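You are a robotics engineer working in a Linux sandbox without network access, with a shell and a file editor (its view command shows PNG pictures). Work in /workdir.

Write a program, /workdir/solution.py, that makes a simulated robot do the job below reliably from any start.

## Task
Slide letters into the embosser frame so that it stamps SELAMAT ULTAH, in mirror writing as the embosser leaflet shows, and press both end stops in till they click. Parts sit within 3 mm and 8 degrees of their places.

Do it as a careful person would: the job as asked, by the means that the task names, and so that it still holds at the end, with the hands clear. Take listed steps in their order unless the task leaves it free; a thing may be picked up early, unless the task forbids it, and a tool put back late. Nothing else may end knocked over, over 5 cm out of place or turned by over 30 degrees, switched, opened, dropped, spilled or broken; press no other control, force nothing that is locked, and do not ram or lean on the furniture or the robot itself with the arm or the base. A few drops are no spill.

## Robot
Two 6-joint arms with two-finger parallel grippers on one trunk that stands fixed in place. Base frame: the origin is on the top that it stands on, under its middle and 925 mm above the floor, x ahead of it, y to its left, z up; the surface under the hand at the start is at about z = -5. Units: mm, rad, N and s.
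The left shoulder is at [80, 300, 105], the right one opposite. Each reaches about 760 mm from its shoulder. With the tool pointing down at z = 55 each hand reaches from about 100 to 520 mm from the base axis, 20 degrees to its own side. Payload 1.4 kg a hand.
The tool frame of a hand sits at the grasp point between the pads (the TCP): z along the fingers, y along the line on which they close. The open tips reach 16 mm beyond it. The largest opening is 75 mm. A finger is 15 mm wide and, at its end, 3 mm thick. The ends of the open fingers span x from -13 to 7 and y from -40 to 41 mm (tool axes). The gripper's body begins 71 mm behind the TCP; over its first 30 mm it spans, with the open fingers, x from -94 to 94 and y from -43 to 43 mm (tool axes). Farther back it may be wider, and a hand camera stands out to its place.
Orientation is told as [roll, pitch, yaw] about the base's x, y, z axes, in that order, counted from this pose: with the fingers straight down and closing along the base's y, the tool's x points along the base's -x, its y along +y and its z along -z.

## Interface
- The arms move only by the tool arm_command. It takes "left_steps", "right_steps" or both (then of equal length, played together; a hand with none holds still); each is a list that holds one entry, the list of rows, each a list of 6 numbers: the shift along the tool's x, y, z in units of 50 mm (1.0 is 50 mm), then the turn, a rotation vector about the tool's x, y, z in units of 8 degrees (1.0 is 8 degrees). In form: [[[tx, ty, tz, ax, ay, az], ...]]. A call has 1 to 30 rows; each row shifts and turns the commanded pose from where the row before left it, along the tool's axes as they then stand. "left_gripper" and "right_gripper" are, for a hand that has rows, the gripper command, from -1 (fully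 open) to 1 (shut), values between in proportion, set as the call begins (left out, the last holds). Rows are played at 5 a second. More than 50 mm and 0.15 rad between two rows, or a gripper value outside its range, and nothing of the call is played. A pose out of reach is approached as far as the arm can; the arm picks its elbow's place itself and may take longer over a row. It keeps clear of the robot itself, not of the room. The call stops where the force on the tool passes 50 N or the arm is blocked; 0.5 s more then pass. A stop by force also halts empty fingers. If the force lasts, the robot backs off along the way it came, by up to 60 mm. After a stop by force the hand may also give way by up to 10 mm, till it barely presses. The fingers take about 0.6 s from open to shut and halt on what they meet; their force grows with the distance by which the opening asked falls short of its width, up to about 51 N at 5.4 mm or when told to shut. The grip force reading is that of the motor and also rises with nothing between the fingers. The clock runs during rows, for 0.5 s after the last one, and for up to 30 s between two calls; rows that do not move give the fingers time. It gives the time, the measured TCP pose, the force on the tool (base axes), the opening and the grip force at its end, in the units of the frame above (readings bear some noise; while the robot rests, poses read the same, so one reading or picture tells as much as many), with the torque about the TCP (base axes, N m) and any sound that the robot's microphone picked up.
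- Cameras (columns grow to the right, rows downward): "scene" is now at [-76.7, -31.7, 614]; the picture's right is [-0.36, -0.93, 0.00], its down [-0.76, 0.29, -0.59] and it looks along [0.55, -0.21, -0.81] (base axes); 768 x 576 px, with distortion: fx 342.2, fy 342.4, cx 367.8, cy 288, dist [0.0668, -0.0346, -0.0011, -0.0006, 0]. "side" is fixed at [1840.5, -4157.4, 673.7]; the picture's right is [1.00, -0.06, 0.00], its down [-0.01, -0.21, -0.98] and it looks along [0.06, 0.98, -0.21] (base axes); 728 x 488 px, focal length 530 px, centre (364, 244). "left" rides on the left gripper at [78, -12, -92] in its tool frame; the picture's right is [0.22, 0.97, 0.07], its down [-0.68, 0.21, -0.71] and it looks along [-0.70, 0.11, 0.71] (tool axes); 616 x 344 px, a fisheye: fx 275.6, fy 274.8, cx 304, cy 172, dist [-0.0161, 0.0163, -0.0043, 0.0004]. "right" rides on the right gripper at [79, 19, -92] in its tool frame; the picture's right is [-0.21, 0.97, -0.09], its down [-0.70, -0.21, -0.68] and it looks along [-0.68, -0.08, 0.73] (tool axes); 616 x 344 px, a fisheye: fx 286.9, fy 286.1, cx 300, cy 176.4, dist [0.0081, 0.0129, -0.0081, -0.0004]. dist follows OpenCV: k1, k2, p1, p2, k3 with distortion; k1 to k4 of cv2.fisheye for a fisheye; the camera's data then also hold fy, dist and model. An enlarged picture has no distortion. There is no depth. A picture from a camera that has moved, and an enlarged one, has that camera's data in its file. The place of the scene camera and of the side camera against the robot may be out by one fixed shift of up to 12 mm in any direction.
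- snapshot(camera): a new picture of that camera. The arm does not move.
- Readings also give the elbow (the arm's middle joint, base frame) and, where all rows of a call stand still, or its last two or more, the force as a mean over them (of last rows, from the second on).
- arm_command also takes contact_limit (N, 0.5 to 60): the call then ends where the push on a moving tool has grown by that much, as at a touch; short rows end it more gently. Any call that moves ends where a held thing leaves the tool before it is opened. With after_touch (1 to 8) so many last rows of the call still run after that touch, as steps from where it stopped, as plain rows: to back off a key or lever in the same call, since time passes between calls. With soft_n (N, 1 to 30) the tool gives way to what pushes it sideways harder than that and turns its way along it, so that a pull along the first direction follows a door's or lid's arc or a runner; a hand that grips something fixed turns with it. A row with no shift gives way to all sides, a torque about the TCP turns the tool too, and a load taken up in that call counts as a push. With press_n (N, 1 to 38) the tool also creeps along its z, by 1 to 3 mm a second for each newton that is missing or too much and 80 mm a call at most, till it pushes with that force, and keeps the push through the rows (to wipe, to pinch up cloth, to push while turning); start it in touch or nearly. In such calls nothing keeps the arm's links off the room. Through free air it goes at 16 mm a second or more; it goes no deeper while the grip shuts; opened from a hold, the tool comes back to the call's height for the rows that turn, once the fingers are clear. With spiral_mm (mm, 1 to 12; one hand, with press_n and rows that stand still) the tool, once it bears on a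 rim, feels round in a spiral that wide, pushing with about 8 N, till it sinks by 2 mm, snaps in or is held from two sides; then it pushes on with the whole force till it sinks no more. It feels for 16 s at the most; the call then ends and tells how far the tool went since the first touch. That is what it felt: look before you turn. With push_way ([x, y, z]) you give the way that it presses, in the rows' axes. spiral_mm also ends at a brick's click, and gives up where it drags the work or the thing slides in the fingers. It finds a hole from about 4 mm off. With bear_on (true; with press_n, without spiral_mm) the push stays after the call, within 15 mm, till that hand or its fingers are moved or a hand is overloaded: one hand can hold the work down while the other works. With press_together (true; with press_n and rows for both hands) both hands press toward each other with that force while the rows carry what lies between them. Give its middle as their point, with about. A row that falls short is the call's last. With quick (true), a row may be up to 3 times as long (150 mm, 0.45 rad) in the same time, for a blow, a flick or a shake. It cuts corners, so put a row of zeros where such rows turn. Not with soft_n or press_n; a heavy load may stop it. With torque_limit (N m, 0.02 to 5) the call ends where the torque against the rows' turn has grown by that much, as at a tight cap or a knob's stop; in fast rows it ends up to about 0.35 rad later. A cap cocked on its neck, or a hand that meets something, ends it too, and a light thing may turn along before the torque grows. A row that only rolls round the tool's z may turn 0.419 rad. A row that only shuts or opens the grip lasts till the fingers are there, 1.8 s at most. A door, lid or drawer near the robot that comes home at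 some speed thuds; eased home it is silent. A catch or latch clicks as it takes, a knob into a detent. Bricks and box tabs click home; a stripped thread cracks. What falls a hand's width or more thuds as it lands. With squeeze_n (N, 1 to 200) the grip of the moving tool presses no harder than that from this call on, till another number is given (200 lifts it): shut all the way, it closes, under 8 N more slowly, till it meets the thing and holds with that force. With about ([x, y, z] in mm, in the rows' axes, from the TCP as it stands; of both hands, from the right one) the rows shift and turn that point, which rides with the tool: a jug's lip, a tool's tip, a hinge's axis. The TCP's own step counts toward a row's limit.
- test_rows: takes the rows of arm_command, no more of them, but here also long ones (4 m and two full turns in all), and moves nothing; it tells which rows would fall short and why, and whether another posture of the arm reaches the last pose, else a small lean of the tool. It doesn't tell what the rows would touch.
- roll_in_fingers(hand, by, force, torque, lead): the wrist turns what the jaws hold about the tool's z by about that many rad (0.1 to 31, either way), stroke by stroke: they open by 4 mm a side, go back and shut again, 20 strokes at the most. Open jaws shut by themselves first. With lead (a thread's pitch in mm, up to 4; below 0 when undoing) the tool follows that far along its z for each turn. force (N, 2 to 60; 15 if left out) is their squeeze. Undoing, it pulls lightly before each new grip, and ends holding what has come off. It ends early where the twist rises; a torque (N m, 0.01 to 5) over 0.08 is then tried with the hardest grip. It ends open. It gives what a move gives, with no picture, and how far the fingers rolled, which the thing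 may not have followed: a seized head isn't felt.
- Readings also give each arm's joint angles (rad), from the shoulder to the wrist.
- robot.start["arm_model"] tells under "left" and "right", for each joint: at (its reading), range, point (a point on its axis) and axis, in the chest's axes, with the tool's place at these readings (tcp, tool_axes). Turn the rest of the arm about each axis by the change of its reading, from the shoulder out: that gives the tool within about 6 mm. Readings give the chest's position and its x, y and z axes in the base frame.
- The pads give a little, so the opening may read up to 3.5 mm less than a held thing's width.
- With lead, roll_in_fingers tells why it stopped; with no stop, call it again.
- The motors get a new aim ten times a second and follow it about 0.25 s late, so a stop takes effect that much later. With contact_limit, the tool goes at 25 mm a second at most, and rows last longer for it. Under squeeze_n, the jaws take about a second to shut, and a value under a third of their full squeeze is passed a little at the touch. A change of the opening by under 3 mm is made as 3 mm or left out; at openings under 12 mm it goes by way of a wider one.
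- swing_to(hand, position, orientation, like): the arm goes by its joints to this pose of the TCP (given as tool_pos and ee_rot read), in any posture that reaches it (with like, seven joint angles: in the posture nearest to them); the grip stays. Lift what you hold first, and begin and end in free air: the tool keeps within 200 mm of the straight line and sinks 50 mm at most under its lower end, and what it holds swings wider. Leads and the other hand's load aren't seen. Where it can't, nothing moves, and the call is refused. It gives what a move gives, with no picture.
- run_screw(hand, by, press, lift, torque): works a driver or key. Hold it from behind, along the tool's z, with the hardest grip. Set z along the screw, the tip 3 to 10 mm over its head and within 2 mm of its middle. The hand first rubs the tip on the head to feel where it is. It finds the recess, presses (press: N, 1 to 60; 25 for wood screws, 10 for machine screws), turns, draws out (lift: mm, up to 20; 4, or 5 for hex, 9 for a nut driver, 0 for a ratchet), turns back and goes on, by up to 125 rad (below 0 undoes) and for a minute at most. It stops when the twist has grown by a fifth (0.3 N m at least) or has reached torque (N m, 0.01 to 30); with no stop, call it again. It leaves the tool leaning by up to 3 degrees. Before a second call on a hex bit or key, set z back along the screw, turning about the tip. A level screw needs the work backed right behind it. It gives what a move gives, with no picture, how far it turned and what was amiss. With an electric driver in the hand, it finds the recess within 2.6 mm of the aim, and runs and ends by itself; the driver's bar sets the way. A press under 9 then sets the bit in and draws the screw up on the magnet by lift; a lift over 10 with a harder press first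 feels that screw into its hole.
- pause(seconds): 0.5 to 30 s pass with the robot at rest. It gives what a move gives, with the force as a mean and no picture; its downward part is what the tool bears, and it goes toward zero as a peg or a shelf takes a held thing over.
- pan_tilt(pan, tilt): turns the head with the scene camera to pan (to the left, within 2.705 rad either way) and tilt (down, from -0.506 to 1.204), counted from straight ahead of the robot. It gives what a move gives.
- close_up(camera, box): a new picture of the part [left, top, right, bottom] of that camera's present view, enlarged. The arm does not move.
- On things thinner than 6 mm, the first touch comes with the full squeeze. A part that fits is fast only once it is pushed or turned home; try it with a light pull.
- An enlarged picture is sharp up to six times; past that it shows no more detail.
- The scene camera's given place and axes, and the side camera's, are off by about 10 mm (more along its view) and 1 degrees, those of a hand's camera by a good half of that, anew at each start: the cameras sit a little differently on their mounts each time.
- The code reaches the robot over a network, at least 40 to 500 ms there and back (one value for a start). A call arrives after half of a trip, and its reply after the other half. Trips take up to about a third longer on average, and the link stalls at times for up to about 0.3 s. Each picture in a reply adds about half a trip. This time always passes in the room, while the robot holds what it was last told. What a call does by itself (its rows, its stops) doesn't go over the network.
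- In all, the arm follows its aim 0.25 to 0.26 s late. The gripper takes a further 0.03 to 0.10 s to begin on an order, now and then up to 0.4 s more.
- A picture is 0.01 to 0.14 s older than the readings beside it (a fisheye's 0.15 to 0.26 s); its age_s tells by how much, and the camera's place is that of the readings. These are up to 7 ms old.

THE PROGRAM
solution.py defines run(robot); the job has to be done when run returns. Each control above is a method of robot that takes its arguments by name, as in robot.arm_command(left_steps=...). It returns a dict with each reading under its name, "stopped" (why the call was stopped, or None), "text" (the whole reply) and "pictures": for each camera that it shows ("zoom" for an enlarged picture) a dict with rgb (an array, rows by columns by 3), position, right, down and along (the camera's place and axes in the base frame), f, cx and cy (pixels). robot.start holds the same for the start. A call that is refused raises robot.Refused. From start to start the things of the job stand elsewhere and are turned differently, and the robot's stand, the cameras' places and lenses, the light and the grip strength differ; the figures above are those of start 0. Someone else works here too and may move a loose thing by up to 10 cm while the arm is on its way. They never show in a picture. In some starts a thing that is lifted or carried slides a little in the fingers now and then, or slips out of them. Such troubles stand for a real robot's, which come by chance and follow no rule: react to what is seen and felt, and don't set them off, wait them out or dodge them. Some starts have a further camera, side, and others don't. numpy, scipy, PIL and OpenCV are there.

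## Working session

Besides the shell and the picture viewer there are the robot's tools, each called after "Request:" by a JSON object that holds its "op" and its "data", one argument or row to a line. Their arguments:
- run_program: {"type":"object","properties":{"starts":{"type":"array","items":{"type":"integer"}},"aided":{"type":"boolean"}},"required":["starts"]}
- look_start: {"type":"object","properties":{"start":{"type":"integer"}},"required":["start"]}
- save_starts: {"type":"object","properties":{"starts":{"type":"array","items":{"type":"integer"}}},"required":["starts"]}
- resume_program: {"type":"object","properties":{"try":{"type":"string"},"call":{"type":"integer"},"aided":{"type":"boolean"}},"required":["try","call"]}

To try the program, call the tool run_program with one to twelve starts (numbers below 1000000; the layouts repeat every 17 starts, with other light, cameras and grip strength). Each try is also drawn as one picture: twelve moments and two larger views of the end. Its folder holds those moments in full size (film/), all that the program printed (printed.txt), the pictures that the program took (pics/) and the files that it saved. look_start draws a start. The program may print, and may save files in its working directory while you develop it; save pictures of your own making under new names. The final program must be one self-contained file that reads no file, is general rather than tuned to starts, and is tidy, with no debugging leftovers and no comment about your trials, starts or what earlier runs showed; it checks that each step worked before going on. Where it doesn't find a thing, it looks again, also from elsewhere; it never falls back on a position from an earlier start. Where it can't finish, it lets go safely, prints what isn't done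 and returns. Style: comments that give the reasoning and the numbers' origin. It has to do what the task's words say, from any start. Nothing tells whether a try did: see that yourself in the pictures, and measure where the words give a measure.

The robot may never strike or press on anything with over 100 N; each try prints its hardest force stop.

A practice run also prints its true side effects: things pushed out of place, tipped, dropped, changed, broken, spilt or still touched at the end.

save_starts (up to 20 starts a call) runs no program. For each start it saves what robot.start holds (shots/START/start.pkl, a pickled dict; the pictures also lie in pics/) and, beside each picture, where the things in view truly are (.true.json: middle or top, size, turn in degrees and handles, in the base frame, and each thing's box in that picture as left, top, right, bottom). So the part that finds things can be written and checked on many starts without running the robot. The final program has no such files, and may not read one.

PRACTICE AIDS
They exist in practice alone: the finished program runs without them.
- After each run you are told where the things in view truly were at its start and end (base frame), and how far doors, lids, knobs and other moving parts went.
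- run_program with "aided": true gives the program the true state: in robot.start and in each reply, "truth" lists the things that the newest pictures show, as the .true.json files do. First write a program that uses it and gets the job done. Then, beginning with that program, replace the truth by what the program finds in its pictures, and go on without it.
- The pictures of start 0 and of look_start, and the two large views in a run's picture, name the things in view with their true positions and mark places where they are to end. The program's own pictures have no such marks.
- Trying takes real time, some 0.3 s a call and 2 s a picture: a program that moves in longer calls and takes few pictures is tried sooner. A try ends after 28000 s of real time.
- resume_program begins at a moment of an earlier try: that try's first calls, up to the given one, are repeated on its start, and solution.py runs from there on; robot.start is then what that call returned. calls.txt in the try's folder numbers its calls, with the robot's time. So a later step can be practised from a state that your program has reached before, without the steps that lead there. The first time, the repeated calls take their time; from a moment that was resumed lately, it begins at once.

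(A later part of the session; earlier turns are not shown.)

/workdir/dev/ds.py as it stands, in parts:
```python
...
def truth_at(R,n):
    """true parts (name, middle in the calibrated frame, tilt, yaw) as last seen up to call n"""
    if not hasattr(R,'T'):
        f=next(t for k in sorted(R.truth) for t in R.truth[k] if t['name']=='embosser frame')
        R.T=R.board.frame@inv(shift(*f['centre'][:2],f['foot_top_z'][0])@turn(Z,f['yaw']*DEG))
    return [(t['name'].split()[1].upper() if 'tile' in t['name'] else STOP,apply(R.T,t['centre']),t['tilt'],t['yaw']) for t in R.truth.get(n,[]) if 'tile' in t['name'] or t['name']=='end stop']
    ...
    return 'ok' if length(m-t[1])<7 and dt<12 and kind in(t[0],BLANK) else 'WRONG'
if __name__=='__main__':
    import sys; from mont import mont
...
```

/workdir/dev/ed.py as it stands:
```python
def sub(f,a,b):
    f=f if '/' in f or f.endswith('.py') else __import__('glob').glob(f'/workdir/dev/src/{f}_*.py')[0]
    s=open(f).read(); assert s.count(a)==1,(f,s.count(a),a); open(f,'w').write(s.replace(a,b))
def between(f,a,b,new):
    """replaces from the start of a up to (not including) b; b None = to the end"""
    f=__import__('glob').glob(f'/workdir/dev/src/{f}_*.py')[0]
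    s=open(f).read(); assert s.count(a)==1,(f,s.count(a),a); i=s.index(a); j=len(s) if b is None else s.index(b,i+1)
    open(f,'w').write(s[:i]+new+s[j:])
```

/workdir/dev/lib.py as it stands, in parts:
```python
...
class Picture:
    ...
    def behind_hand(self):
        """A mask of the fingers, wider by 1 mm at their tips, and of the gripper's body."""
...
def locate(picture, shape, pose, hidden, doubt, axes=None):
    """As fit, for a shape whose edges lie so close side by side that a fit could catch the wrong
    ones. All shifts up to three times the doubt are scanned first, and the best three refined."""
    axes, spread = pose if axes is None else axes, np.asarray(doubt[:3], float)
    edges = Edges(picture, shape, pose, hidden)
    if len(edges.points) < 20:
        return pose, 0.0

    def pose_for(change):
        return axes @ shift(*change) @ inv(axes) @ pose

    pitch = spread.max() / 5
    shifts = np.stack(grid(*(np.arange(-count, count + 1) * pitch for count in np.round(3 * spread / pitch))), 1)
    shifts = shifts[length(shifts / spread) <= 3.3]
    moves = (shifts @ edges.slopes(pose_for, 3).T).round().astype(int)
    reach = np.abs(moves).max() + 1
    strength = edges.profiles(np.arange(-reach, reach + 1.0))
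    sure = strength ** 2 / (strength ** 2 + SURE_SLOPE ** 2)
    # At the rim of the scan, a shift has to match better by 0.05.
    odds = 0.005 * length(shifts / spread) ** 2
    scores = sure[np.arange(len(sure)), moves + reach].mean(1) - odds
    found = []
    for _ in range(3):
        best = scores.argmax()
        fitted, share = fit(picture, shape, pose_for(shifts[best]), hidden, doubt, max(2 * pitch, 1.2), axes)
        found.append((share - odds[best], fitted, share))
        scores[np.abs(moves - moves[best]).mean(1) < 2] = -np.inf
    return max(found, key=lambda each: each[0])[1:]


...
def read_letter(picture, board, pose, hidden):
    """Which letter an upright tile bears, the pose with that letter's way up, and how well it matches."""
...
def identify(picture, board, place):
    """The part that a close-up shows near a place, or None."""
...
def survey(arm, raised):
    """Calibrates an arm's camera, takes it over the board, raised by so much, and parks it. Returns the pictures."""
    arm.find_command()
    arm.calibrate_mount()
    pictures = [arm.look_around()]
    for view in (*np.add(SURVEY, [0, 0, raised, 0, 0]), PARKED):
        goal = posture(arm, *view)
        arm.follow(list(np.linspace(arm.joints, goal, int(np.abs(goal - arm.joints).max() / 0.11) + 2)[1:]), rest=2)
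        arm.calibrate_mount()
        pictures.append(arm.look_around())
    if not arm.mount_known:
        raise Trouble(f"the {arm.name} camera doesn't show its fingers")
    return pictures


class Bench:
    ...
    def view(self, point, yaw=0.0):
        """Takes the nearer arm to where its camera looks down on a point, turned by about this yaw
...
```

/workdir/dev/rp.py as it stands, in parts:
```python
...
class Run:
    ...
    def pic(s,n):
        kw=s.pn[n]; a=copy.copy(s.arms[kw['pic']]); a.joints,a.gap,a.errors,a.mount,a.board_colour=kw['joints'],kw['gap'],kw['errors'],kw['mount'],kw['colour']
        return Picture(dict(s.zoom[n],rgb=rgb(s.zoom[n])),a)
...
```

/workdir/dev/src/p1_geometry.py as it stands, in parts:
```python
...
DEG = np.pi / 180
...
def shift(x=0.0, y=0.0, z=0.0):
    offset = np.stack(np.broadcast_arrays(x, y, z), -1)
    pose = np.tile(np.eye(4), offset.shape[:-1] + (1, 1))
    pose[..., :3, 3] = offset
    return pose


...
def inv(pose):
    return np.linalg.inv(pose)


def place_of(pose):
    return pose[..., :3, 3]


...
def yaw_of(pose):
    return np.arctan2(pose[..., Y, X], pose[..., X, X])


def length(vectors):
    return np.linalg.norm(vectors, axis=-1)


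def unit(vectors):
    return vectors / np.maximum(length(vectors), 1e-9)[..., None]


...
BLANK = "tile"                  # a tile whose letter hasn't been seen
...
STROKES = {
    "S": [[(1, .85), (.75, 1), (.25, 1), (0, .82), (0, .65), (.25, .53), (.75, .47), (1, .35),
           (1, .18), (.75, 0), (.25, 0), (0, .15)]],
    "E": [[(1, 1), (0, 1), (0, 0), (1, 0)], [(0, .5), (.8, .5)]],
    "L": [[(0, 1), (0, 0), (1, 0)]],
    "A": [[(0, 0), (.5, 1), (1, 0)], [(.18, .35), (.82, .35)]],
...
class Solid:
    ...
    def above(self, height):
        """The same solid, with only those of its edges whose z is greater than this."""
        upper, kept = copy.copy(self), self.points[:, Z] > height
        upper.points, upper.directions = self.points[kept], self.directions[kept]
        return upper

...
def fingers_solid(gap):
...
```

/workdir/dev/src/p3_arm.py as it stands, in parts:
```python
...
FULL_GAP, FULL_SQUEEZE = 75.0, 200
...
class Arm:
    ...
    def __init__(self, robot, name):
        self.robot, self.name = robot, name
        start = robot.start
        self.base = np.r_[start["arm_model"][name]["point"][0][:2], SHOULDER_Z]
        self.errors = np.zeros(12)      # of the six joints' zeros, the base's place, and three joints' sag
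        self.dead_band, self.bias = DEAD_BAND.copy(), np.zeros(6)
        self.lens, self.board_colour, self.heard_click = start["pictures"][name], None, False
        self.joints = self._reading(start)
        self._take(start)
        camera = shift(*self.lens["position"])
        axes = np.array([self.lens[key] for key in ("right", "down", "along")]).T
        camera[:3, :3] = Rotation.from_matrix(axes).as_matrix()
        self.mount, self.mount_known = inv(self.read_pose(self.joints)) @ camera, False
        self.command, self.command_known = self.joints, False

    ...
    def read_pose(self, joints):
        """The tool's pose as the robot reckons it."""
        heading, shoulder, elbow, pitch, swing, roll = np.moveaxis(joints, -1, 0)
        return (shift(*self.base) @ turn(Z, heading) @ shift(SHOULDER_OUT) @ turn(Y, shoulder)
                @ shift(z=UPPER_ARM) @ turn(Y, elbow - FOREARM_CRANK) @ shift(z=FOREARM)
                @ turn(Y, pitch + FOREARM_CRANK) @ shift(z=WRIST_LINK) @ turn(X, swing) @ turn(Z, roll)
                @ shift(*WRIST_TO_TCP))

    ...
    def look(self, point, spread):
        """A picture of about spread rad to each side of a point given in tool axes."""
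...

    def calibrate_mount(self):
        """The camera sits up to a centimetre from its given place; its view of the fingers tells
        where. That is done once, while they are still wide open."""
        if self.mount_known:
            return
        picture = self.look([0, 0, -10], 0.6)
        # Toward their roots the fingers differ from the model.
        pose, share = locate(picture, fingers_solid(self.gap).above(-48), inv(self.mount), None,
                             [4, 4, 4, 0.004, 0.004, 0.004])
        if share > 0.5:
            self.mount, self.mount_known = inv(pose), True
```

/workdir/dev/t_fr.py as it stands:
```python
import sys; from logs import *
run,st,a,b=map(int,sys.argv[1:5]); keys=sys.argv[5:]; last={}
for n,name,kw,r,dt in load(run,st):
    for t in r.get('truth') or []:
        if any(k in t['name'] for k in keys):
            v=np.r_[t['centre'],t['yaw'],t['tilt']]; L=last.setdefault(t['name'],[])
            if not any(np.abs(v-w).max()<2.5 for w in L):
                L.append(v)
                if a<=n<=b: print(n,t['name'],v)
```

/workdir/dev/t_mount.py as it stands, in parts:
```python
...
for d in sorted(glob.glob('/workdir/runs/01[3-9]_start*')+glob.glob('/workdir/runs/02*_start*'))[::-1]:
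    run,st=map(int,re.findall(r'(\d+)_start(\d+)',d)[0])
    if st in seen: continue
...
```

```bash
cd /workdir/dev; PYTHONPATH=. python - <<'E'
from ed import *
sub('p3','self.mount, self.mount_known = inv(self.read_pose(self.joints)) @ camera, False','self.mount = self.given_mount = inv(self.read_pose(self.joints)) @ camera\n        self.mount_share = 0.0      # of the fingers\' edges that agree with the mount')
between('p3','    def calibrate_mount(',None,'''    def calibrate_mount(self):
        """The camera sits some millimetres from its given place, and up to 3 cm along its view. Its
        picture of the wide open fingers tells where; that is tried until one has fitted well."""
        if self.mount_share > 0.85 or self.gap < FULL_GAP - 5:
            return
        # Toward their roots the fingers differ from the model.
        picture, fingers = self.look([0, 0, -10], 0.6), fingers_solid(self.gap).above(-48)
        for along in range(-30, 31, 6):
            guess = shift(z=along) @ inv(self.given_mount)
            pose, share = locate(picture, fingers, guess, None, [5, 5, 1.5, 0.004, 0.004, 0.004], shift(*place_of(guess)))
            if share > self.mount_share:
                self.mount, self.mount_share = inv(pose), share
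''')
sub('p7','''    if not arm.mount_known:
''','''    # One finger alone makes a share of about 0.5.
    if arm.mount_share < 0.7:
''')
E
./fl 19 19 380 900 120 | grep -vE "held|dip|  part|gap|presser" | grep -vE "identify.* [FKHLU] \[|identify.* stop " | head -70; python t_fr.py 19 19 380 900 "letter t" | tail -8
```

```text
[389] identify [277.7   1.2  13. ] T [279.6  -0.2  15.6] -139 1.0
[391] identify [ 193.7 -124.8   13. ] tile [ 193.2 -127.2    2.8] -47 -0.21
[391] known AFHKLTUsst
[394] identify [279.6  -0.2  15.6] T [277.9  -0.3  14.4] -139 1.0
[394] pick T left [279.    0.5  32.2] tilt 4 cost 0.0 to frame
[420] pick stop left [274.3 -56.5  32.6] tilt 4 cost 0.0 to frame
[441] heard: snap [-2.2, 2.1, 15.0]
[445] pick U left [524.9 181.1  28.6] tilt 14 cost 0.2 to [364.1 128.    4.2]
[461] pick U left [362.3 129.9  30.8] tilt 4 cost 0.1 to frame
[491] pick L right [ 237.3 -290.6   29. ] tilt 0 cost 0.0 to [276.4   3.    4.2]
[507] pick L left [275.7   1.6  31.8] tilt 4 cost 0.0 to frame
[536] identify [ 193.2 -127.2    2.8] tile [ 193.3 -120.5    5.3] -47 -0.22
[536] pick tile right [ 191.  -122.7   16.6] tilt 0 cost 14.0 to [ 292.6 -162.    16.8]
[549] identify [ 286.5 -167.8   15.1] tile [ 286.2 -168.8   13.8] -47 -0.22
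[552] identify [ 286.2 -168.8   13.8] tile [ 287.8 -167.8   16.7] -48 -0.22
[552] pick tile right [ 280.3 -174.5   29. ] tilt 35 cost 1.3 to [ 286.2 -172.6   10.9]
[567] search ['T'] 2
[570] identify [ 283.7 -178.3   13. ] T [ 283.7 -177.1   12.1] 0 1.0
[571] known AFHKTs
[574] identify [ 283.7 -177.1   12.1] T [ 285.3 -176.9   13.5] 0 1.0
[574] pick T right [ 285.3 -177.5   29.3] tilt 0 cost 0.0 to [276.4   3.    4.2]
[586] identify [277.3   0.8  13.7] A [276.    1.5  13.6] 40 1.0
[586] search ['T'] 3
[651] fallen None
[651] known AAFHKs
[651] search ['T'] 4
[668] identify [582.7  76.4  13. ] tile [611.9  66.4   2.4] 173 -1.0
[670] known AAFHKst
[670] search ['T'] 5
[743] identify [564.5 -85.6  13. ] tile [ 606.  -114.9    2.7] 150 -0.21
[745] known AAFHKst
[745] search ['T'] 6
[818] fallen None
[818] known AAFHKs
[818] search ['T'] 7
[878] fallen None
[878] known AAFHKs
[878] search ['T'] 8
[895] identify [583.9  76.7  13. ] tile [611.8  65.8   2. ] 173 -1.0
[897] known AAFHKst
541 letter t tile [ 188. -122.   31.  133.  103.]
542 letter t tile [ 280. -168.   45.  133.  104.]
544 letter t tile [ 280. -171.   18.  133.  103.]
558 letter t tile [ 280. -171.   44.  132.  103.]
559 letter t tile [ 281. -170.   48.    0.   33.]
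561 letter t tile [ 279. -170.   22.    0.   32.]
563 letter t tile [ 279. -177.   17.    0.    0.]
578 letter t tile [ 279. -176.   42.    0.    1.]
```

```bash
cd /workdir/dev; ./fl 19 19 580 900 120 | grep -E "\] A \[2"; cat > t_let.py <<'E'
from ds import *; import inspect
src=inspect.getsource(lib.read_letter).replace("    return max(found","    print('   ',[(a,round(yaw_of(b)/DEG),round(float(c),2)) for a,b,c in sorted(found,key=lambda e:-e[2])[:4]])\n    return max(found"); exec(src,lib.__dict__)
import sys
R=Run(*map(int,sys.argv[1:3]))
for k in R.ids:
    if k['fit'] in map(int,sys.argv[3:]): r=lib.identify(R.pic(k['fit']),R.board,k['place']); print(k['fit'],r and r.kind)
E
python t_let.py 19 19 574 586; python show.py 19 19 4 400 574 586 668 743
```

```text
[586] identify [277.3   0.8  13.7] A [276.    1.5  13.6] 40 1.0
    [('T', 0, 0.94), ('F', 90, 0.56), ('H', 90, 0.53), ('H', -90, 0.53)]
    [('T', 0, 0.94), ('F', 90, 0.56), ('H', 90, 0.53), ('H', -90, 0.53)]
574 T
    [('A', 40, 0.82), ('T', -140, 0.78), ('M', -50, 0.48), ('F', -50, 0.43)]
    [('A', 40, 0.82), ('T', -140, 0.77), ('M', -50, 0.48), ('F', -50, 0.43)]
586 A
```

View /workdir/view/a.png

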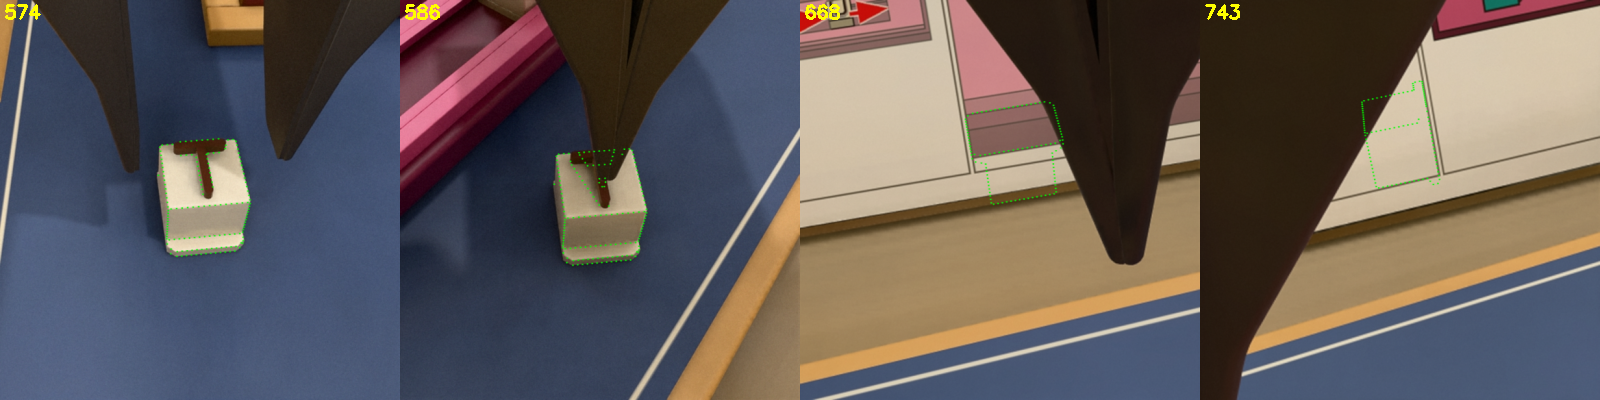

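```bash
cd /workdir/dev; cat > t_let2.py <<'E'
from ds import *; import inspect,re,glob,pickle,sys
from multiprocessing import Pool
src=inspect.getsource(lib.read_letter).replace("    return max(found","    global FF; FF=found,shown.mean()\n    return max(found"); exec(src,lib.__dict__)
def one(d):
    run,st=map(int,re.findall(r'(\d+)_start(\d+)',d)[0]); out=[]
    if (run,st) in((19,20),(19,4)): return out
    R=Run(run,st); nb=[n for n,kw in R.notes if 'board' in kw]+[10**6]
    for k in R.ids:
        if k['kind'] not in STROKES or k['fit']>nb[1]-40: continue
        T=[t for t in truth_at(R,k['fit']) if length(t[1][:2]-k['pose'][:2,3])<14]
        if not T: continue
        p=R.pic(k['fit']); l,pose,m=lib.read_letter(p,R.board,k['pose'],p.behind_hand())
        if l==BLANK: continue
        F,sh=lib.FF; per=np.pi if l in 'SH' else 2*np.pi; dy=lambda a,b:abs((a-b+per/2)%per-per/2)
        second=max([f for f in F if f[0]!=l or dy(yaw_of(f[1]),yaw_of(pose))>1],key=lambda f:f[2])
        ok=T[0][0]==l and dy(T[0][3]*DEG,yaw_of(pose))<.3
        out.append((ok,sh,m,m-second[2],np.arcsin(unit(place_of(p.camera-pose)-[0,0,20])[2])/DEG,run,st,k['fit'],l,second[0],T[0][0]))
    return out
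if __name__=='__main__':
    with Pool(2) as P: A=sum(P.map(one,sorted(glob.glob('/workdir/runs/01[89]_start*'))),[])
    pickle.dump(A,open('let.pkl','wb')); R=np.array([a[:5] for a in A],float); np.set_printoptions(precision=2,suppress=True)
    print(len(A)); print(np.percentile(R,[0,.5,2,10,50],axis=0))
    f=lambda a:print(*[round(float(x),2) for x in a[:5]],*a[5:])
    print('wrong'); [f(a) for a in A if not a[0]]
    print('margin'); [f(a) for a in sorted(A,key=lambda a:a[3])[:14]]
    print('shown',np.sort(R[:,1])[:60])
E
time python t_let2.py
```

```text
593
[[ 0.    0.64  0.71  0.04 23.56]
 [ 1.    0.69  0.76  0.05 27.08]
 [ 1.    0.77  0.83  0.08 29.34]
 [ 1.    0.99  0.87  0.12 35.07]
 [ 1.    1.    0.92  0.3  49.82]]
wrong
0.0 0.7 0.82 0.05 55.06 19 19 586 A T T
margin
1.0 1.0 0.83 0.04 38.13 18 10 233 M H M
1.0 1.0 0.89 0.05 30.05 18 2 48 M H M
1.0 1.0 0.86 0.05 37.88 19 27 219 M H M
0.0 0.7 0.82 0.05 55.06 19 19 586 A T T
1.0 1.0 0.9 0.05 52.79 19 27 463 H M H
1.0 1.0 0.88 0.06 30.02 19 19 57 M H M
1.0 1.0 0.89 0.06 37.24 18 6 214 M M M
1.0 1.0 0.88 0.07 33.2 19 27 56 M H M
1.0 1.0 0.9 0.07 37.66 18 6 226 M M M
1.0 1.0 0.91 0.07 52.12 18 6 822 H M H
1.0 1.0 0.9 0.07 36.98 18 7 252 M H M
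1.0 1.0 0.89 0.08 52.51 19 12 104 E F E
1.0 1.0 0.89 0.08 49.91 18 0 135 E F E
1.0 1.0 0.85 0.08 37.47 18 0 331 M M M
shown [0.64 0.67 0.69 0.69 0.7  0.71 0.72 0.73 0.75 0.76 0.77 0.77 0.77 0.77 0.78 0.78 0.79 0.79 0.79 0.8  0.8  0.81 0.81 0.81 0.81 0.81 0.82 0.83 0.84 0.84 0.84 0.84 0.84 0.84 0.84 0.84 0.85 0.85 0.86
 0.87 0.88 0.89 0.89 0.89 0.91 0.91 0.92 0.92 0.93 0.93 0.94 0.96 0.97 0.97 0.97 0.98 0.98 0.98 0.99 0.99]
real	0m16.347s
user	0m25.827s
sys	0m2.765s
```

```bash
cd /workdir/dev; for s in 8 14; do echo == $s; ./fl 19 $s 70 900 110 | grep -E "pick|TROUBLE|heard|\] stop \[|search" | sed -E 's/identify \[[^]]*\] stop \[[^]]*\]/id/; s/pick (stop|fallen part) (.)[a-z]* \[[^]]*\]/P \1 \2/; s/ to \[.*//; s/search .*/search/' | tr '\n' ';'; echo; done; echo == 12; ./fl 19 12 380 600 130 | grep -E "pick|TROUBLE|heard|fallen|FRAME" | head -16;  python t_fr.py 19 12 440 560 frame "end stop" | head -40
```

```text
== 8
[70] id 68 1.0;[75] id 68 1.0;[75] P stop l tilt 35 cost 0.8;[87] id 120 -0.0;[93] id 100 1.0;[98] id 99 1.0;[98] P stop r tilt 8 cost 0.1 to frame;[120] heard: snap [1.8, 1.3, 16.7];[125] id 120 0.0;[125] P stop l tilt 0 cost 14.0;[138] id 160 0.01;[142] id 161 0.0;[142] P stop l tilt 35 cost 0.8;[157] id 160 1.0;[160] id 161 1.0;[160] P stop l tilt 8 cost 0.1 to frame;[203] TROUBLE the end stop doesn't click this way up;[204] search;[207] P fallen part r tilt 0 cost 1.7;[226] id 139 1.0;[229] id 138 1.0;[229] P stop r tilt 35 cost 1.2;[243] id 129 1.0;[246] id 39 -0.0;[246] P stop r tilt -35 cost 2.0;[258] id 118 1.0;[261] id 118 1.0;[261] P stop r tilt 4 cost 0.0 to frame;[309] TROUBLE the end stop doesn't click this way up;[310] search;[312] P fallen part r tilt 0 cost 1.7;[331] id 140 1.0;[334] id 138 1.0;[334] P stop r tilt 35 cost 1.2;[348] id 129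 1.0;[351] id 129 1.0;[351] P stop r tilt -35 cost 1.3;[364] id 131 1.0;[367] id 131 1.0;[367] P stop r tilt 35 cost 1.0;[379] id 70 0.0;[383] id -10 -0.01;[383] search;[386] id 143 0.01;[389] id -12 -0.0;[389] P stop l tilt 35 cost 0.8;[403] id 64 1.0;[407] id 65 1.0;[407] P stop l tilt 8 cost 0.1 to frame;[448] TROUBLE the end stop doesn't click this way up;[449] search;[452] P fallen part r tilt 0 cost 1.7;[471] id 139 1.0;[475] id 140 1.0;[475] P stop r tilt 35 cost 1.5;[487] id 43 -0.0;[491] id -1 -0.01;[491] P stop l tilt 0 cost 14.0;[503] id 67 0.01;[507] id 120 0.0;[507] P stop l tilt 35 cost 0.8;[519] id 59 1.0;[522] id 60 1.0;[522] P stop l tilt 8 cost 0.1 to frame;[542] heard: snap [0.4, -1.0, 16.0];
== 14
[83] id 41 1.0;[83] P stop l tilt 35 cost 0.8;[97] id 119 0.0;[101] id 91 1.0;[101] P stop r tilt 35 cost 2.7;[115] id 45 -0.0;[118] id -167 0.0;[118] P stop r tilt 35 cost 2.7;[129] id 140 1.0;[133] id 141 1.0;[133] P stop l tilt 8 cost 0.1 to frame;[173] TROUBLE the end stop doesn't click this way up;[174] search;[176] P fallen part l tilt 7 cost 1.5;[182] TROUBLE the left arm stopped: stopped in row 1 (left hand): the held thing left the tool; the commanded ;[192] id 0 1.0;[193] search;[196] id 0 1.0;[196] P stop l tilt 35 cost 0.7;[207] id -14 0.0;[210] id 94 0.0;[210] P stop l tilt 35 cost 2.6;[221] id 40 1.0;[224] id 40 1.0;[224] P stop l tilt 3 cost 0.0 to frame;[245] heard: snap [-0.7, 1.0, 25.0];[249] id 119 0.0;[249] P stop l tilt 0 cost 14.0;[261] id 119 -0.01;[265] id 118 -0.01;[265] P stop r tilt 35 cost 0.8;[276] id 61 1.0;[280] id 62 1.0;[280] P stop l tilt 4 cost 0.0 to frame;[319] TROUBLE the end stop doesn't click this way up;[321] search;[323] P fallen part l tilt 0 cost 1.5;[335] id 40 1.0;[339] id 39 1.0;[339] P stop l tilt 35 cost 1.2;[350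] id 4 0.0;[354] id -5 0.0;[354] P stop l tilt 0 cost 14.0;[366] id 142 -0.0;[370] id 98 0.0;[370] P stop l tilt 35 cost 0.7;[382] id 81 1.0;[385] id 81 1.0;[385] P stop l tilt 4 cost 0.0 to frame;[408] heard: snap [-1.8, 1.2, 24.2];
== 12
[387] pick stop right [367.9 -73.8  28.3] tilt -35 cost 0.9 to [235.7   3.5  12.9]
[407] pick stop right [233.8  -0.3  25.5] tilt 35 cost 0.8 to [367.5 -72.2  12.8]
[423] pick stop left [367.5 -64.8  23.9] tilt 35 cost 0.8 to [232.9  61.3   2.4]
[442] pick stop right [234.5  60.7  28.6] tilt 5 cost 0.0 to frame
[486] TROUBLE the end stop doesn't click this way up
[490] pick fallen part right [286.3 -73.6  32.9] tilt 0 cost 1.7 to [239.1   9.4  25. ]
[494]   NO FRAME 0.31
[499] TROUBLE the frame isn't seen to stay in its seat
[530] fallen [-61.5  18.8  29. ]
[533] pick fallen part left [285.7 -68.4  41.9] tilt 7 cost -1.2 to [289.    7.5  -0.8]
[541]   NO FRAME 0.26
[546] TROUBLE the frame isn't seen to stay in its seat
[581] fallen [-87.2  12.   33.8]
[584] pick fallen part left [279.9 -41.1  47.2] tilt 14 cost -1.9 to [239.1   9.4  -0.8]
[589]   NO FRAME 0.28
[594] TROUBLE the frame isn't seen to stay in its seat
450 end stop [ 254.   68.   33. -140.  180.]
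451 end stop [304. -61.  43. -92. 168.]
453 end stop [304. -63.  30. -92. 167.]
455 end stop [304. -69.  24. -92. 169.]
455 end stop [363.  82.  11.  34.  90.]
456 end stop [301. -67.  19. -92. 178.]
466 end stop [363.  82.  11.  40.  90.]
467 end stop [363.  82.  11.  72.  90.]
468 end stop [363.  82.  11. 126.  90.]
469 end stop [363.  82.  11. 142.  90.]
474 end stop [363.  82.  11.  46.  90.]
476 end stop [363.  82.  11.  97.  90.]
477 end stop [363.  82.  11. 130.  90.]
483 end stop [363.  82.  11.  76.  90.]
484 end stop [363.  82.  11. 105.  90.]
492 end stop [363.  82.  11. 175.  90.]
493 end stop [305. -63.  39. -92. 179.]
493 embosser frame [ 284. -121.   29.  -92.    1.]
495 end stop [305. -64.  26. -92. 180.]
495 end stop [363.  82.  11. 161.  90.]
495 embosser frame [ 283. -121.   16.  -92.    0.]
496 end stop [363.  82.  11.  60.  90.]
497 end stop [301. -63.  26. -91. 180.]
497 embosser frame [ 280. -122.   16.  -91.    0.]
540 end stop [301. -63.  53. -91. 180.]
540 embosser frame [ 278. -113.   16.  -90.    0.]
542 end stop [301. -63.  43. -91. 179.]
543 end stop [363.  82.  11.  23.  90.]
544 end stop [297. -40.  31. 114.   0.]
```

```bash
cd /workdir/dev; ls; wc -l src/*
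```

```text
base0.py
build.py
calls.py
drop.py
ds.py
e1.py
e2.py
e3.py
e4.py
ed.py
fit0.py
fl
flip.py
fr2.py
hooks.py
let.pkl
lg
lib.py
logs.py
m1.pkl
m4.pkl
mkdrop.py
mod0.py
mont.py
off.py
old
ov.py
rec.py
rp.py
show.py
src
stats.py
t.py
t_ask.py
t_ba.py
t_ba2.py
t_ba3.py
t_cal.py
t_cal2.py
t_cal3.py
t_ch.py
t_col.py
t_desc.py
t_dip.py
t_dip2.py
t_dz.py
t_err.py
t_fall.py
t_fr.py
t_fr2.py
t_hand.py
t_held.py
t_held2.py
t_id.py
t_id2.py
t_k.py
t_let.py
t_let2.py
t_loc.py
t_mount.py
t_plan.py
t_play.py
t_reach.py
t_shape.py
t_sp.py
t_spot.py
t_sym.py
t_sym2.py
t_tr.py
t_vote.py
x_ins.py
x_play.py
x_rep.py
x_survey.py
    21 src/p0_head.py
   316 src/p1_geometry.py
   211 src/p2_picture.py
   256 src/p3_arm.py
   183 src/p4_board.py
   205 src/p5_parts.py
   286 src/p6_plan.py
   273 src/p7_job.py
   266 src/p8_set.py
  2017 total
```

```bash
cd /workdir/dev; cat src/p7_job.py
```

```text
# ---------------------------------------------------------------------------------------------
# Fetching parts
# ---------------------------------------------------------------------------------------------

# Tool poses for the right arm, mirrored for the left, as x, y, z, yaw and tilt in degrees. They lie
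# between the arms' lanes, which is free at any start, and vary each joint enough to calibrate it.
SURVEY = [(300, -250, 130, -40, 0), (370, -200, 110, 30, 10), (300, -150, 130, 115, 0), (340, -50, 110, 80, 18),
          (250, -50, 130, 35, 0), (370, -80, 115, -10, 12)]
PARKED = (215, -300, 128, 0, 0)
HELD_VIEW = ([0, 0, 35], 0.5)   # takes in a held part and half of the frame under it


def posture(arm, x, y, z, yaw, tilt):
    side = -np.sign(arm.base[Y])
    pose = shift(x, side * y, z) @ turn(Z, side * yaw * DEG) @ FINGERS_DOWN @ turn(Y, -tilt * DEG)
    return np.clip(arm.solve(pose), JOINT_LOW, JOINT_HIGH)


def survey(arm, raised):
    """Calibrates an arm's camera, takes it over the board, raised by so much, and parks it. Returns the pictures."""
    arm.find_command()
    arm.calibrate_mount()
    pictures = [arm.look_around()]
    for view in (*np.add(SURVEY, [0, 0, raised, 0, 0]), PARKED):
        goal = posture(arm, *view)
        arm.follow(list(np.linspace(arm.joints, goal, int(np.abs(goal - arm.joints).max() / 0.11) + 2)[1:]), rest=2)
        arm.calibrate_mount()
        pictures.append(arm.look_around())
    # One finger alone makes a share of about 0.5.
    if arm.mount_share < 0.7:
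        raise Trouble(f"the {arm.name} camera doesn't show its fingers")
    return pictures


class Bench:
    """Keeps track of the loose parts and fetches them. One arm works at a time; the other is parked."""

    def __init__(self, board, arms):
        self.board, self.arms, self.loose = board, arms, []
        self.planner = Planner(board, arms, self.loose)
        self.working, self.searches = None, 0
        self.latest = self.carried = None       # plans: the one last made, and that of what the hand holds

    def travel(self, arm, joints):
        if self.working is not arm:
            self.park()
        self.working, joints = arm, np.clip(joints, JOINT_LOW, JOINT_HIGH)
        step = to_step(inv(arm.tool) @ arm.true_pose(joints))
        if length(step[:3]) < 20 and length(step[3:]) < 0.25:
            arm.move(arm.true_pose(joints))
        else:
            arm.follow(self.planner.route(arm, joints), rest=2)

    def park(self):
        if self.working:
            self.travel(self.working, posture(self.working, *PARKED))
        self.working = None

    def step_aside(self, arm):
        """Raises and turns a hand a little, for another view of what is under it."""
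        tools = shift(z=10) @ arm.tool @ turn(Z, np.array([0.4, -0.4, 0]))
        good = (arm.leeway(tools) > 0) & (self.planner.clearance(arm, tools, arm.gap) > 8)
        arm.move(tools[good.argmax() if good.any() else -1], rest=2)

    def note(self, part):
        """Enters a part just seen, in place of whatever was believed to be there."""
        self.forget(part)
        self.loose.append(part)

    def forget(self, part):
        self.loose[:] = [other for other in self.loose
                         if length(other.middle - part.middle) > (25 if other.kind == part.kind else 15)]

    def knows(self, kinds):
        """Whether loose parts of all these kinds are known. A tile on its side may be any letter,
        and a fallen part anything."""
        known = Counter(part.kind for part in self.loose)
        missing = Counter(kinds) - known
        return known[FALLEN] > 0 or not missing[STOP] and sum(missing.values()) <= known[BLANK]

    def scan(self, arm, on_table=True):
        """Identifies all that is new in the view of a hand. Returns the picture of that view."""
        wide = arm.look_around()
        eye, new = place_of(wide.camera), []
        for place in spot_parts(wide, self.board, self.loose, on_table)[:14]:
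            if all(length(np.cross(part.middle - eye, unit(place - eye))) > 18 for part in new):
                part = identify(arm.look_at(place, 100), self.board, place)
                if part and self.board.beyond_frame(part.middle) > 5:
                    new.append(part)
                    self.note(part)
        return wide

    def view(self, point, yaw=0.0):
        """Takes the nearer arm to where its camera looks down on a point, turned by about this yaw
        from the arm's heading. Returns that arm."""
        arm = min(self.arms, key=lambda each: length(point - each.base))
        heading = np.arctan2(*(point - arm.base)[1::-1])
        radii, heights, yaws, tilts = grid(np.arange(180, 560, 30), [100, 128], yaw * np.array([0, 0.5, 1]),
                                           np.arange(0, 31, 10) * DEG)
        tools = (shift(*arm.base[:2]) @ turn(Z, heading) @ shift(radii, 0, heights) @ turn(Z, yaws)
                 @ FINGERS_DOWN @ turn(Y, -tilts))
        # The best view is 15 degrees ahead of the tool's z, well clear of the fingers.
        rays = unit(apply(inv(tools), point) - place_of(arm.mount))
        costs = (length(rays - [-0.26, 0, 0.97]) + 0.3 * np.abs(yaws - yaw) + 0.5 * tilts - heights / 500
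                 + np.interp(arm.leeway(tools), [0, 0.06], [0.15, 0], left=10)
                 + np.maximum(15 - self.planner.clearance(arm, tools, arm.gap), 0))
        self.travel(arm, arm.joints_for(tools[costs.argmin()]))
        return arm

    def search(self, kinds=None):
        """Looks the board over. If kinds are given it looks until such parts are known, also on the
        table round the board, and last on the frame. Each search looks from other sides than the last."""
        yaw, spread = ((0.0, 0.55), (0.0, 1.05), (1.3, 0.9), (-1.3, 0.9))[self.searches % 4]
        views = [(x, y * spread) for k, x in enumerate((0.8, 0.27, -0.27, -0.8)) for y in ((-1, 1), (1, -1))[k % 2]]
        points = [apply(self.board.middle, [*(view * self.board.half), 0]) for view in views]
        round_frame = [apply(self.board.frame, [x, y, 0]) for x, y in rectangle(70, 40)[::-1] if kinds]
        if self.working and self.working.base[Y] > 0:
            points, round_frame = points[::-1], round_frame[::-1]
        self.searches += 1
        pictures = []
        for point in points + round_frame:
            if kinds and self.knows(kinds):
                return
            pictures.append(self.scan(self.view(point, yaw), on_table=bool(kinds)))
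        fallen = kinds and not self.knows(kinds) and find_fallen(pictures, self.board, self.loose)
        if fallen:
            self.note(fallen)

    def plan(self, kind, places):
        """The next move toward having a part of this kind at these poses in the frame."""
        for _ in range(6):
            # What has fallen onto the frame is cleared off first. A tile on its side may be the missing letter.
            kinds = (FALLEN, kind) if kind == STOP else (FALLEN, kind, BLANK)
            for sought in kinds:
                parts = [part for part in self.loose if part.kind == sought]
                best = min([self.planner.direct(part, places) for part in parts] + [Plan(np.inf)], key=lambda plan: plan.cost)
                if best.cost > 4:
                    for plan in (self.planner.indirect(part, places) for part in parts):
                        best = plan if plan.cost + 3 * (best.release is None) < best.cost else best
                if best.arm:
                    return best
            self.loose[:] = [part for part in self.loose if part.kind not in kinds]
            self.search([kind])
        raise Impasse(f"no {kind} is to be found where it can be grasped")

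    def fetch(self, kind, places):
        """Picks up a part so that it can go to these poses. Returns the plan by which it is held."""
        seen = None
        for _ in range(20):
            plan = self.latest = self.plan(kind, places)
            arm, hover = plan.arm, shift(z=HOVER) @ plan.tool
            step = to_step(inv(arm.tool) @ hover)
            if plan.part is not seen or length(step[:3]) > 15 or length(step[3:]) > 0.2:
                # The part may have been moved since it was seen, so the grasp is planned anew on a last look.
                self.travel(arm, arm.joints_for(hover))
                arm.set_gap(width_in(plan.part, plan.grip) + OPENING_MARGIN)
                seen = plan.part if plan.part.kind == FALLEN else self.look_again(arm, plan.part)
                if not seen:
                    self.planner.failed.append(plan)
                continue
            seen = None
            plan = self.pick(plan)
            if plan.release is None:
                return plan
            self.put_down(plan)
        raise Trouble(f"the {kind} can't be brought into a grip for the frame")

    def look_again(self, arm, part):
        """Replaces what is believed of a part by what is seen in its place. Returns that, if anything."""
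        left_lying = part in self.loose and not part.upright
        self.forget(part)
        picture = arm.look_at(part.middle, 100)
        seen = identify(picture, self.board, part.middle)
        if left_lying and not (seen and seen.kind in STROKES):
            seen = still_lying(picture, self.board, part) or seen
        # An end stop's top and bottom look alike, so which is which has to be kept in mind.
        if seen and seen.kind == STOP and seen.pose[:3, Z] @ part.pose[:3, Z] < 0:
            seen.turn_over()
        if seen:
            self.note(seen)
        else:
            self.scan(arm)
        return seen

    def pick(self, plan):
        """Grasps and lifts a part. Returns the plan with the grip as it came out."""
        arm, width = plan.arm, width_in(plan.part, plan.grip)
        hover = shift(z=HOVER) @ plan.tool
        if length(place_of(arm.tool) - place_of(hover)) > 4:
            arm.settle(hover, 3.0, 6.0)
        arm.settle(plan.tool, 2.0, 1.0)
        # The closing fingers centre and square the part, so only a miss along the pads remains.
        miss = from_step(to_step(inv(plan.tool) @ arm.tool) * [1, 0, 1, 0, 1, 0])
        self.forget(plan.part)
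        self.carried = plan._replace(tool=plan.tool @ miss, grip=plan.grip @ miss)
        if plan.part.kind == FALLEN:
            self.lift_off_frame(self.carried)
        else:
            arm.set_gap(0)
            arm.rise(HOVER)
            if not width - 5 < arm.gap < width + 4:
                raise Trouble(f"the fingers hold {arm.gap:.1f} mm, not the {plan.part.kind}'s {width:.1f}")
        return self.carried

    def lift_off_frame(self, plan):
        """Lifts a fallen part, drawing it to the left in case its foot is under the lips. The frame
        is light; if it comes along all the same, it is set down again."""
        arm = plan.arm
        # The closing fingers right a tilted part, which levers against the frame with about their force.
        arm.set_gap(0, squeeze=20)
        grasped = arm.tool
        pulled = arm.pressing(grasped, -1.5 * self.board.frame[:3, X])
        arm.move(pulled, shift(z=12) @ pulled, shift(z=HOVER) @ grasped, speed=30, free=False)
        if not arm.holding:
            raise Trouble("the fingers have missed the fallen part")
        frame = self.board.find_frame(arm.look(*HELD_VIEW), plan.part.solid, arm.tool @ inv(plan.grip))
        if frame is None or (frame - self.board.frame)[Z, 3] > 6:
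            arm.move(grasped, speed=30, free=False)
            self.release()
            raise Trouble("the frame isn't seen to stay in its seat")

    @staticmethod
    def in_hand(picture, plan):
        """The grip in which a part is truly held, or None if it isn't seen near the planned one.
        It can only slide and turn along the pads."""
        tool = inv(plan.arm.mount)
        # The pads give by 0.6 mm each.
        held = plan.part.solid.among([(fingers_solid(width_in(plan.part, plan.grip) + 1.2), plan.grip)])
        pose, share = locate(picture, held, tool @ inv(plan.grip), None, [2, 0.5, 2, 0.015, 0.03, 0.015],
                             tool @ shift(*PAD_MIDDLE))
        return inv(pose) @ tool if share > 0.4 else None

    def release(self):
        """Lets go, and shuts the fingers above the part: it can hang crosswise between open ones."""
        arm = self.carried.arm
        arm.let_go(arm.gap + OPENING_MARGIN)
        arm.rise(HOVER)
        arm.set_gap(0)
        if arm.holding:
            raise Trouble(f"the {self.carried.part.kind} hasn't left the fingers")
        self.carried = None

    def put_down(self, plan):
        arm, corners = plan.arm, plan.part.solid.corners
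        tool = plan.release @ plan.grip
        self.travel(arm, arm.joints_for(shift(z=HOVER) @ tool))
        grip = self.in_hand(arm.look(FINGERTIPS, 0.35), plan)
        held = inv(plan.grip if grip is None else grip)
        tool = shift(z=apply(plan.release, corners)[:, Z].min() - apply(tool @ held, corners)[:, Z].min()) @ tool
        arm.move(tool, speed=60, free=False)
        self.release()
        part = Part(plan.part.kind, tool @ held, self.board)
        # Under 35 degrees, the view is too flat to tell how it has come to rest.
        if unit(place_of(arm.tool @ arm.mount) - part.middle)[Z] < np.sin(35 * DEG):
            arm = self.view(part.middle)
        self.look_again(arm, part)

    def recover(self):
        """After a trouble: frees the working hand, puts what it still holds back, and looks round."""
        arm, plan = self.working, self.carried
        if arm is None:
            return
        if self.latest:
            self.planner.failed.append(self.latest)
        arm.find_command()
        if apply(arm.tool, FINGERTIPS)[Z] < self.board.top + FILLED_TOP * self.board.scale[Z] + 15:
            arm.rise(HOVER)
        if plan and arm.holding:
            self.put_down(plan if plan.release is not None else plan._replace(release=plan.tool @ inv(plan.grip)))
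        self.latest = self.carried = None
        self.scan(arm)
```

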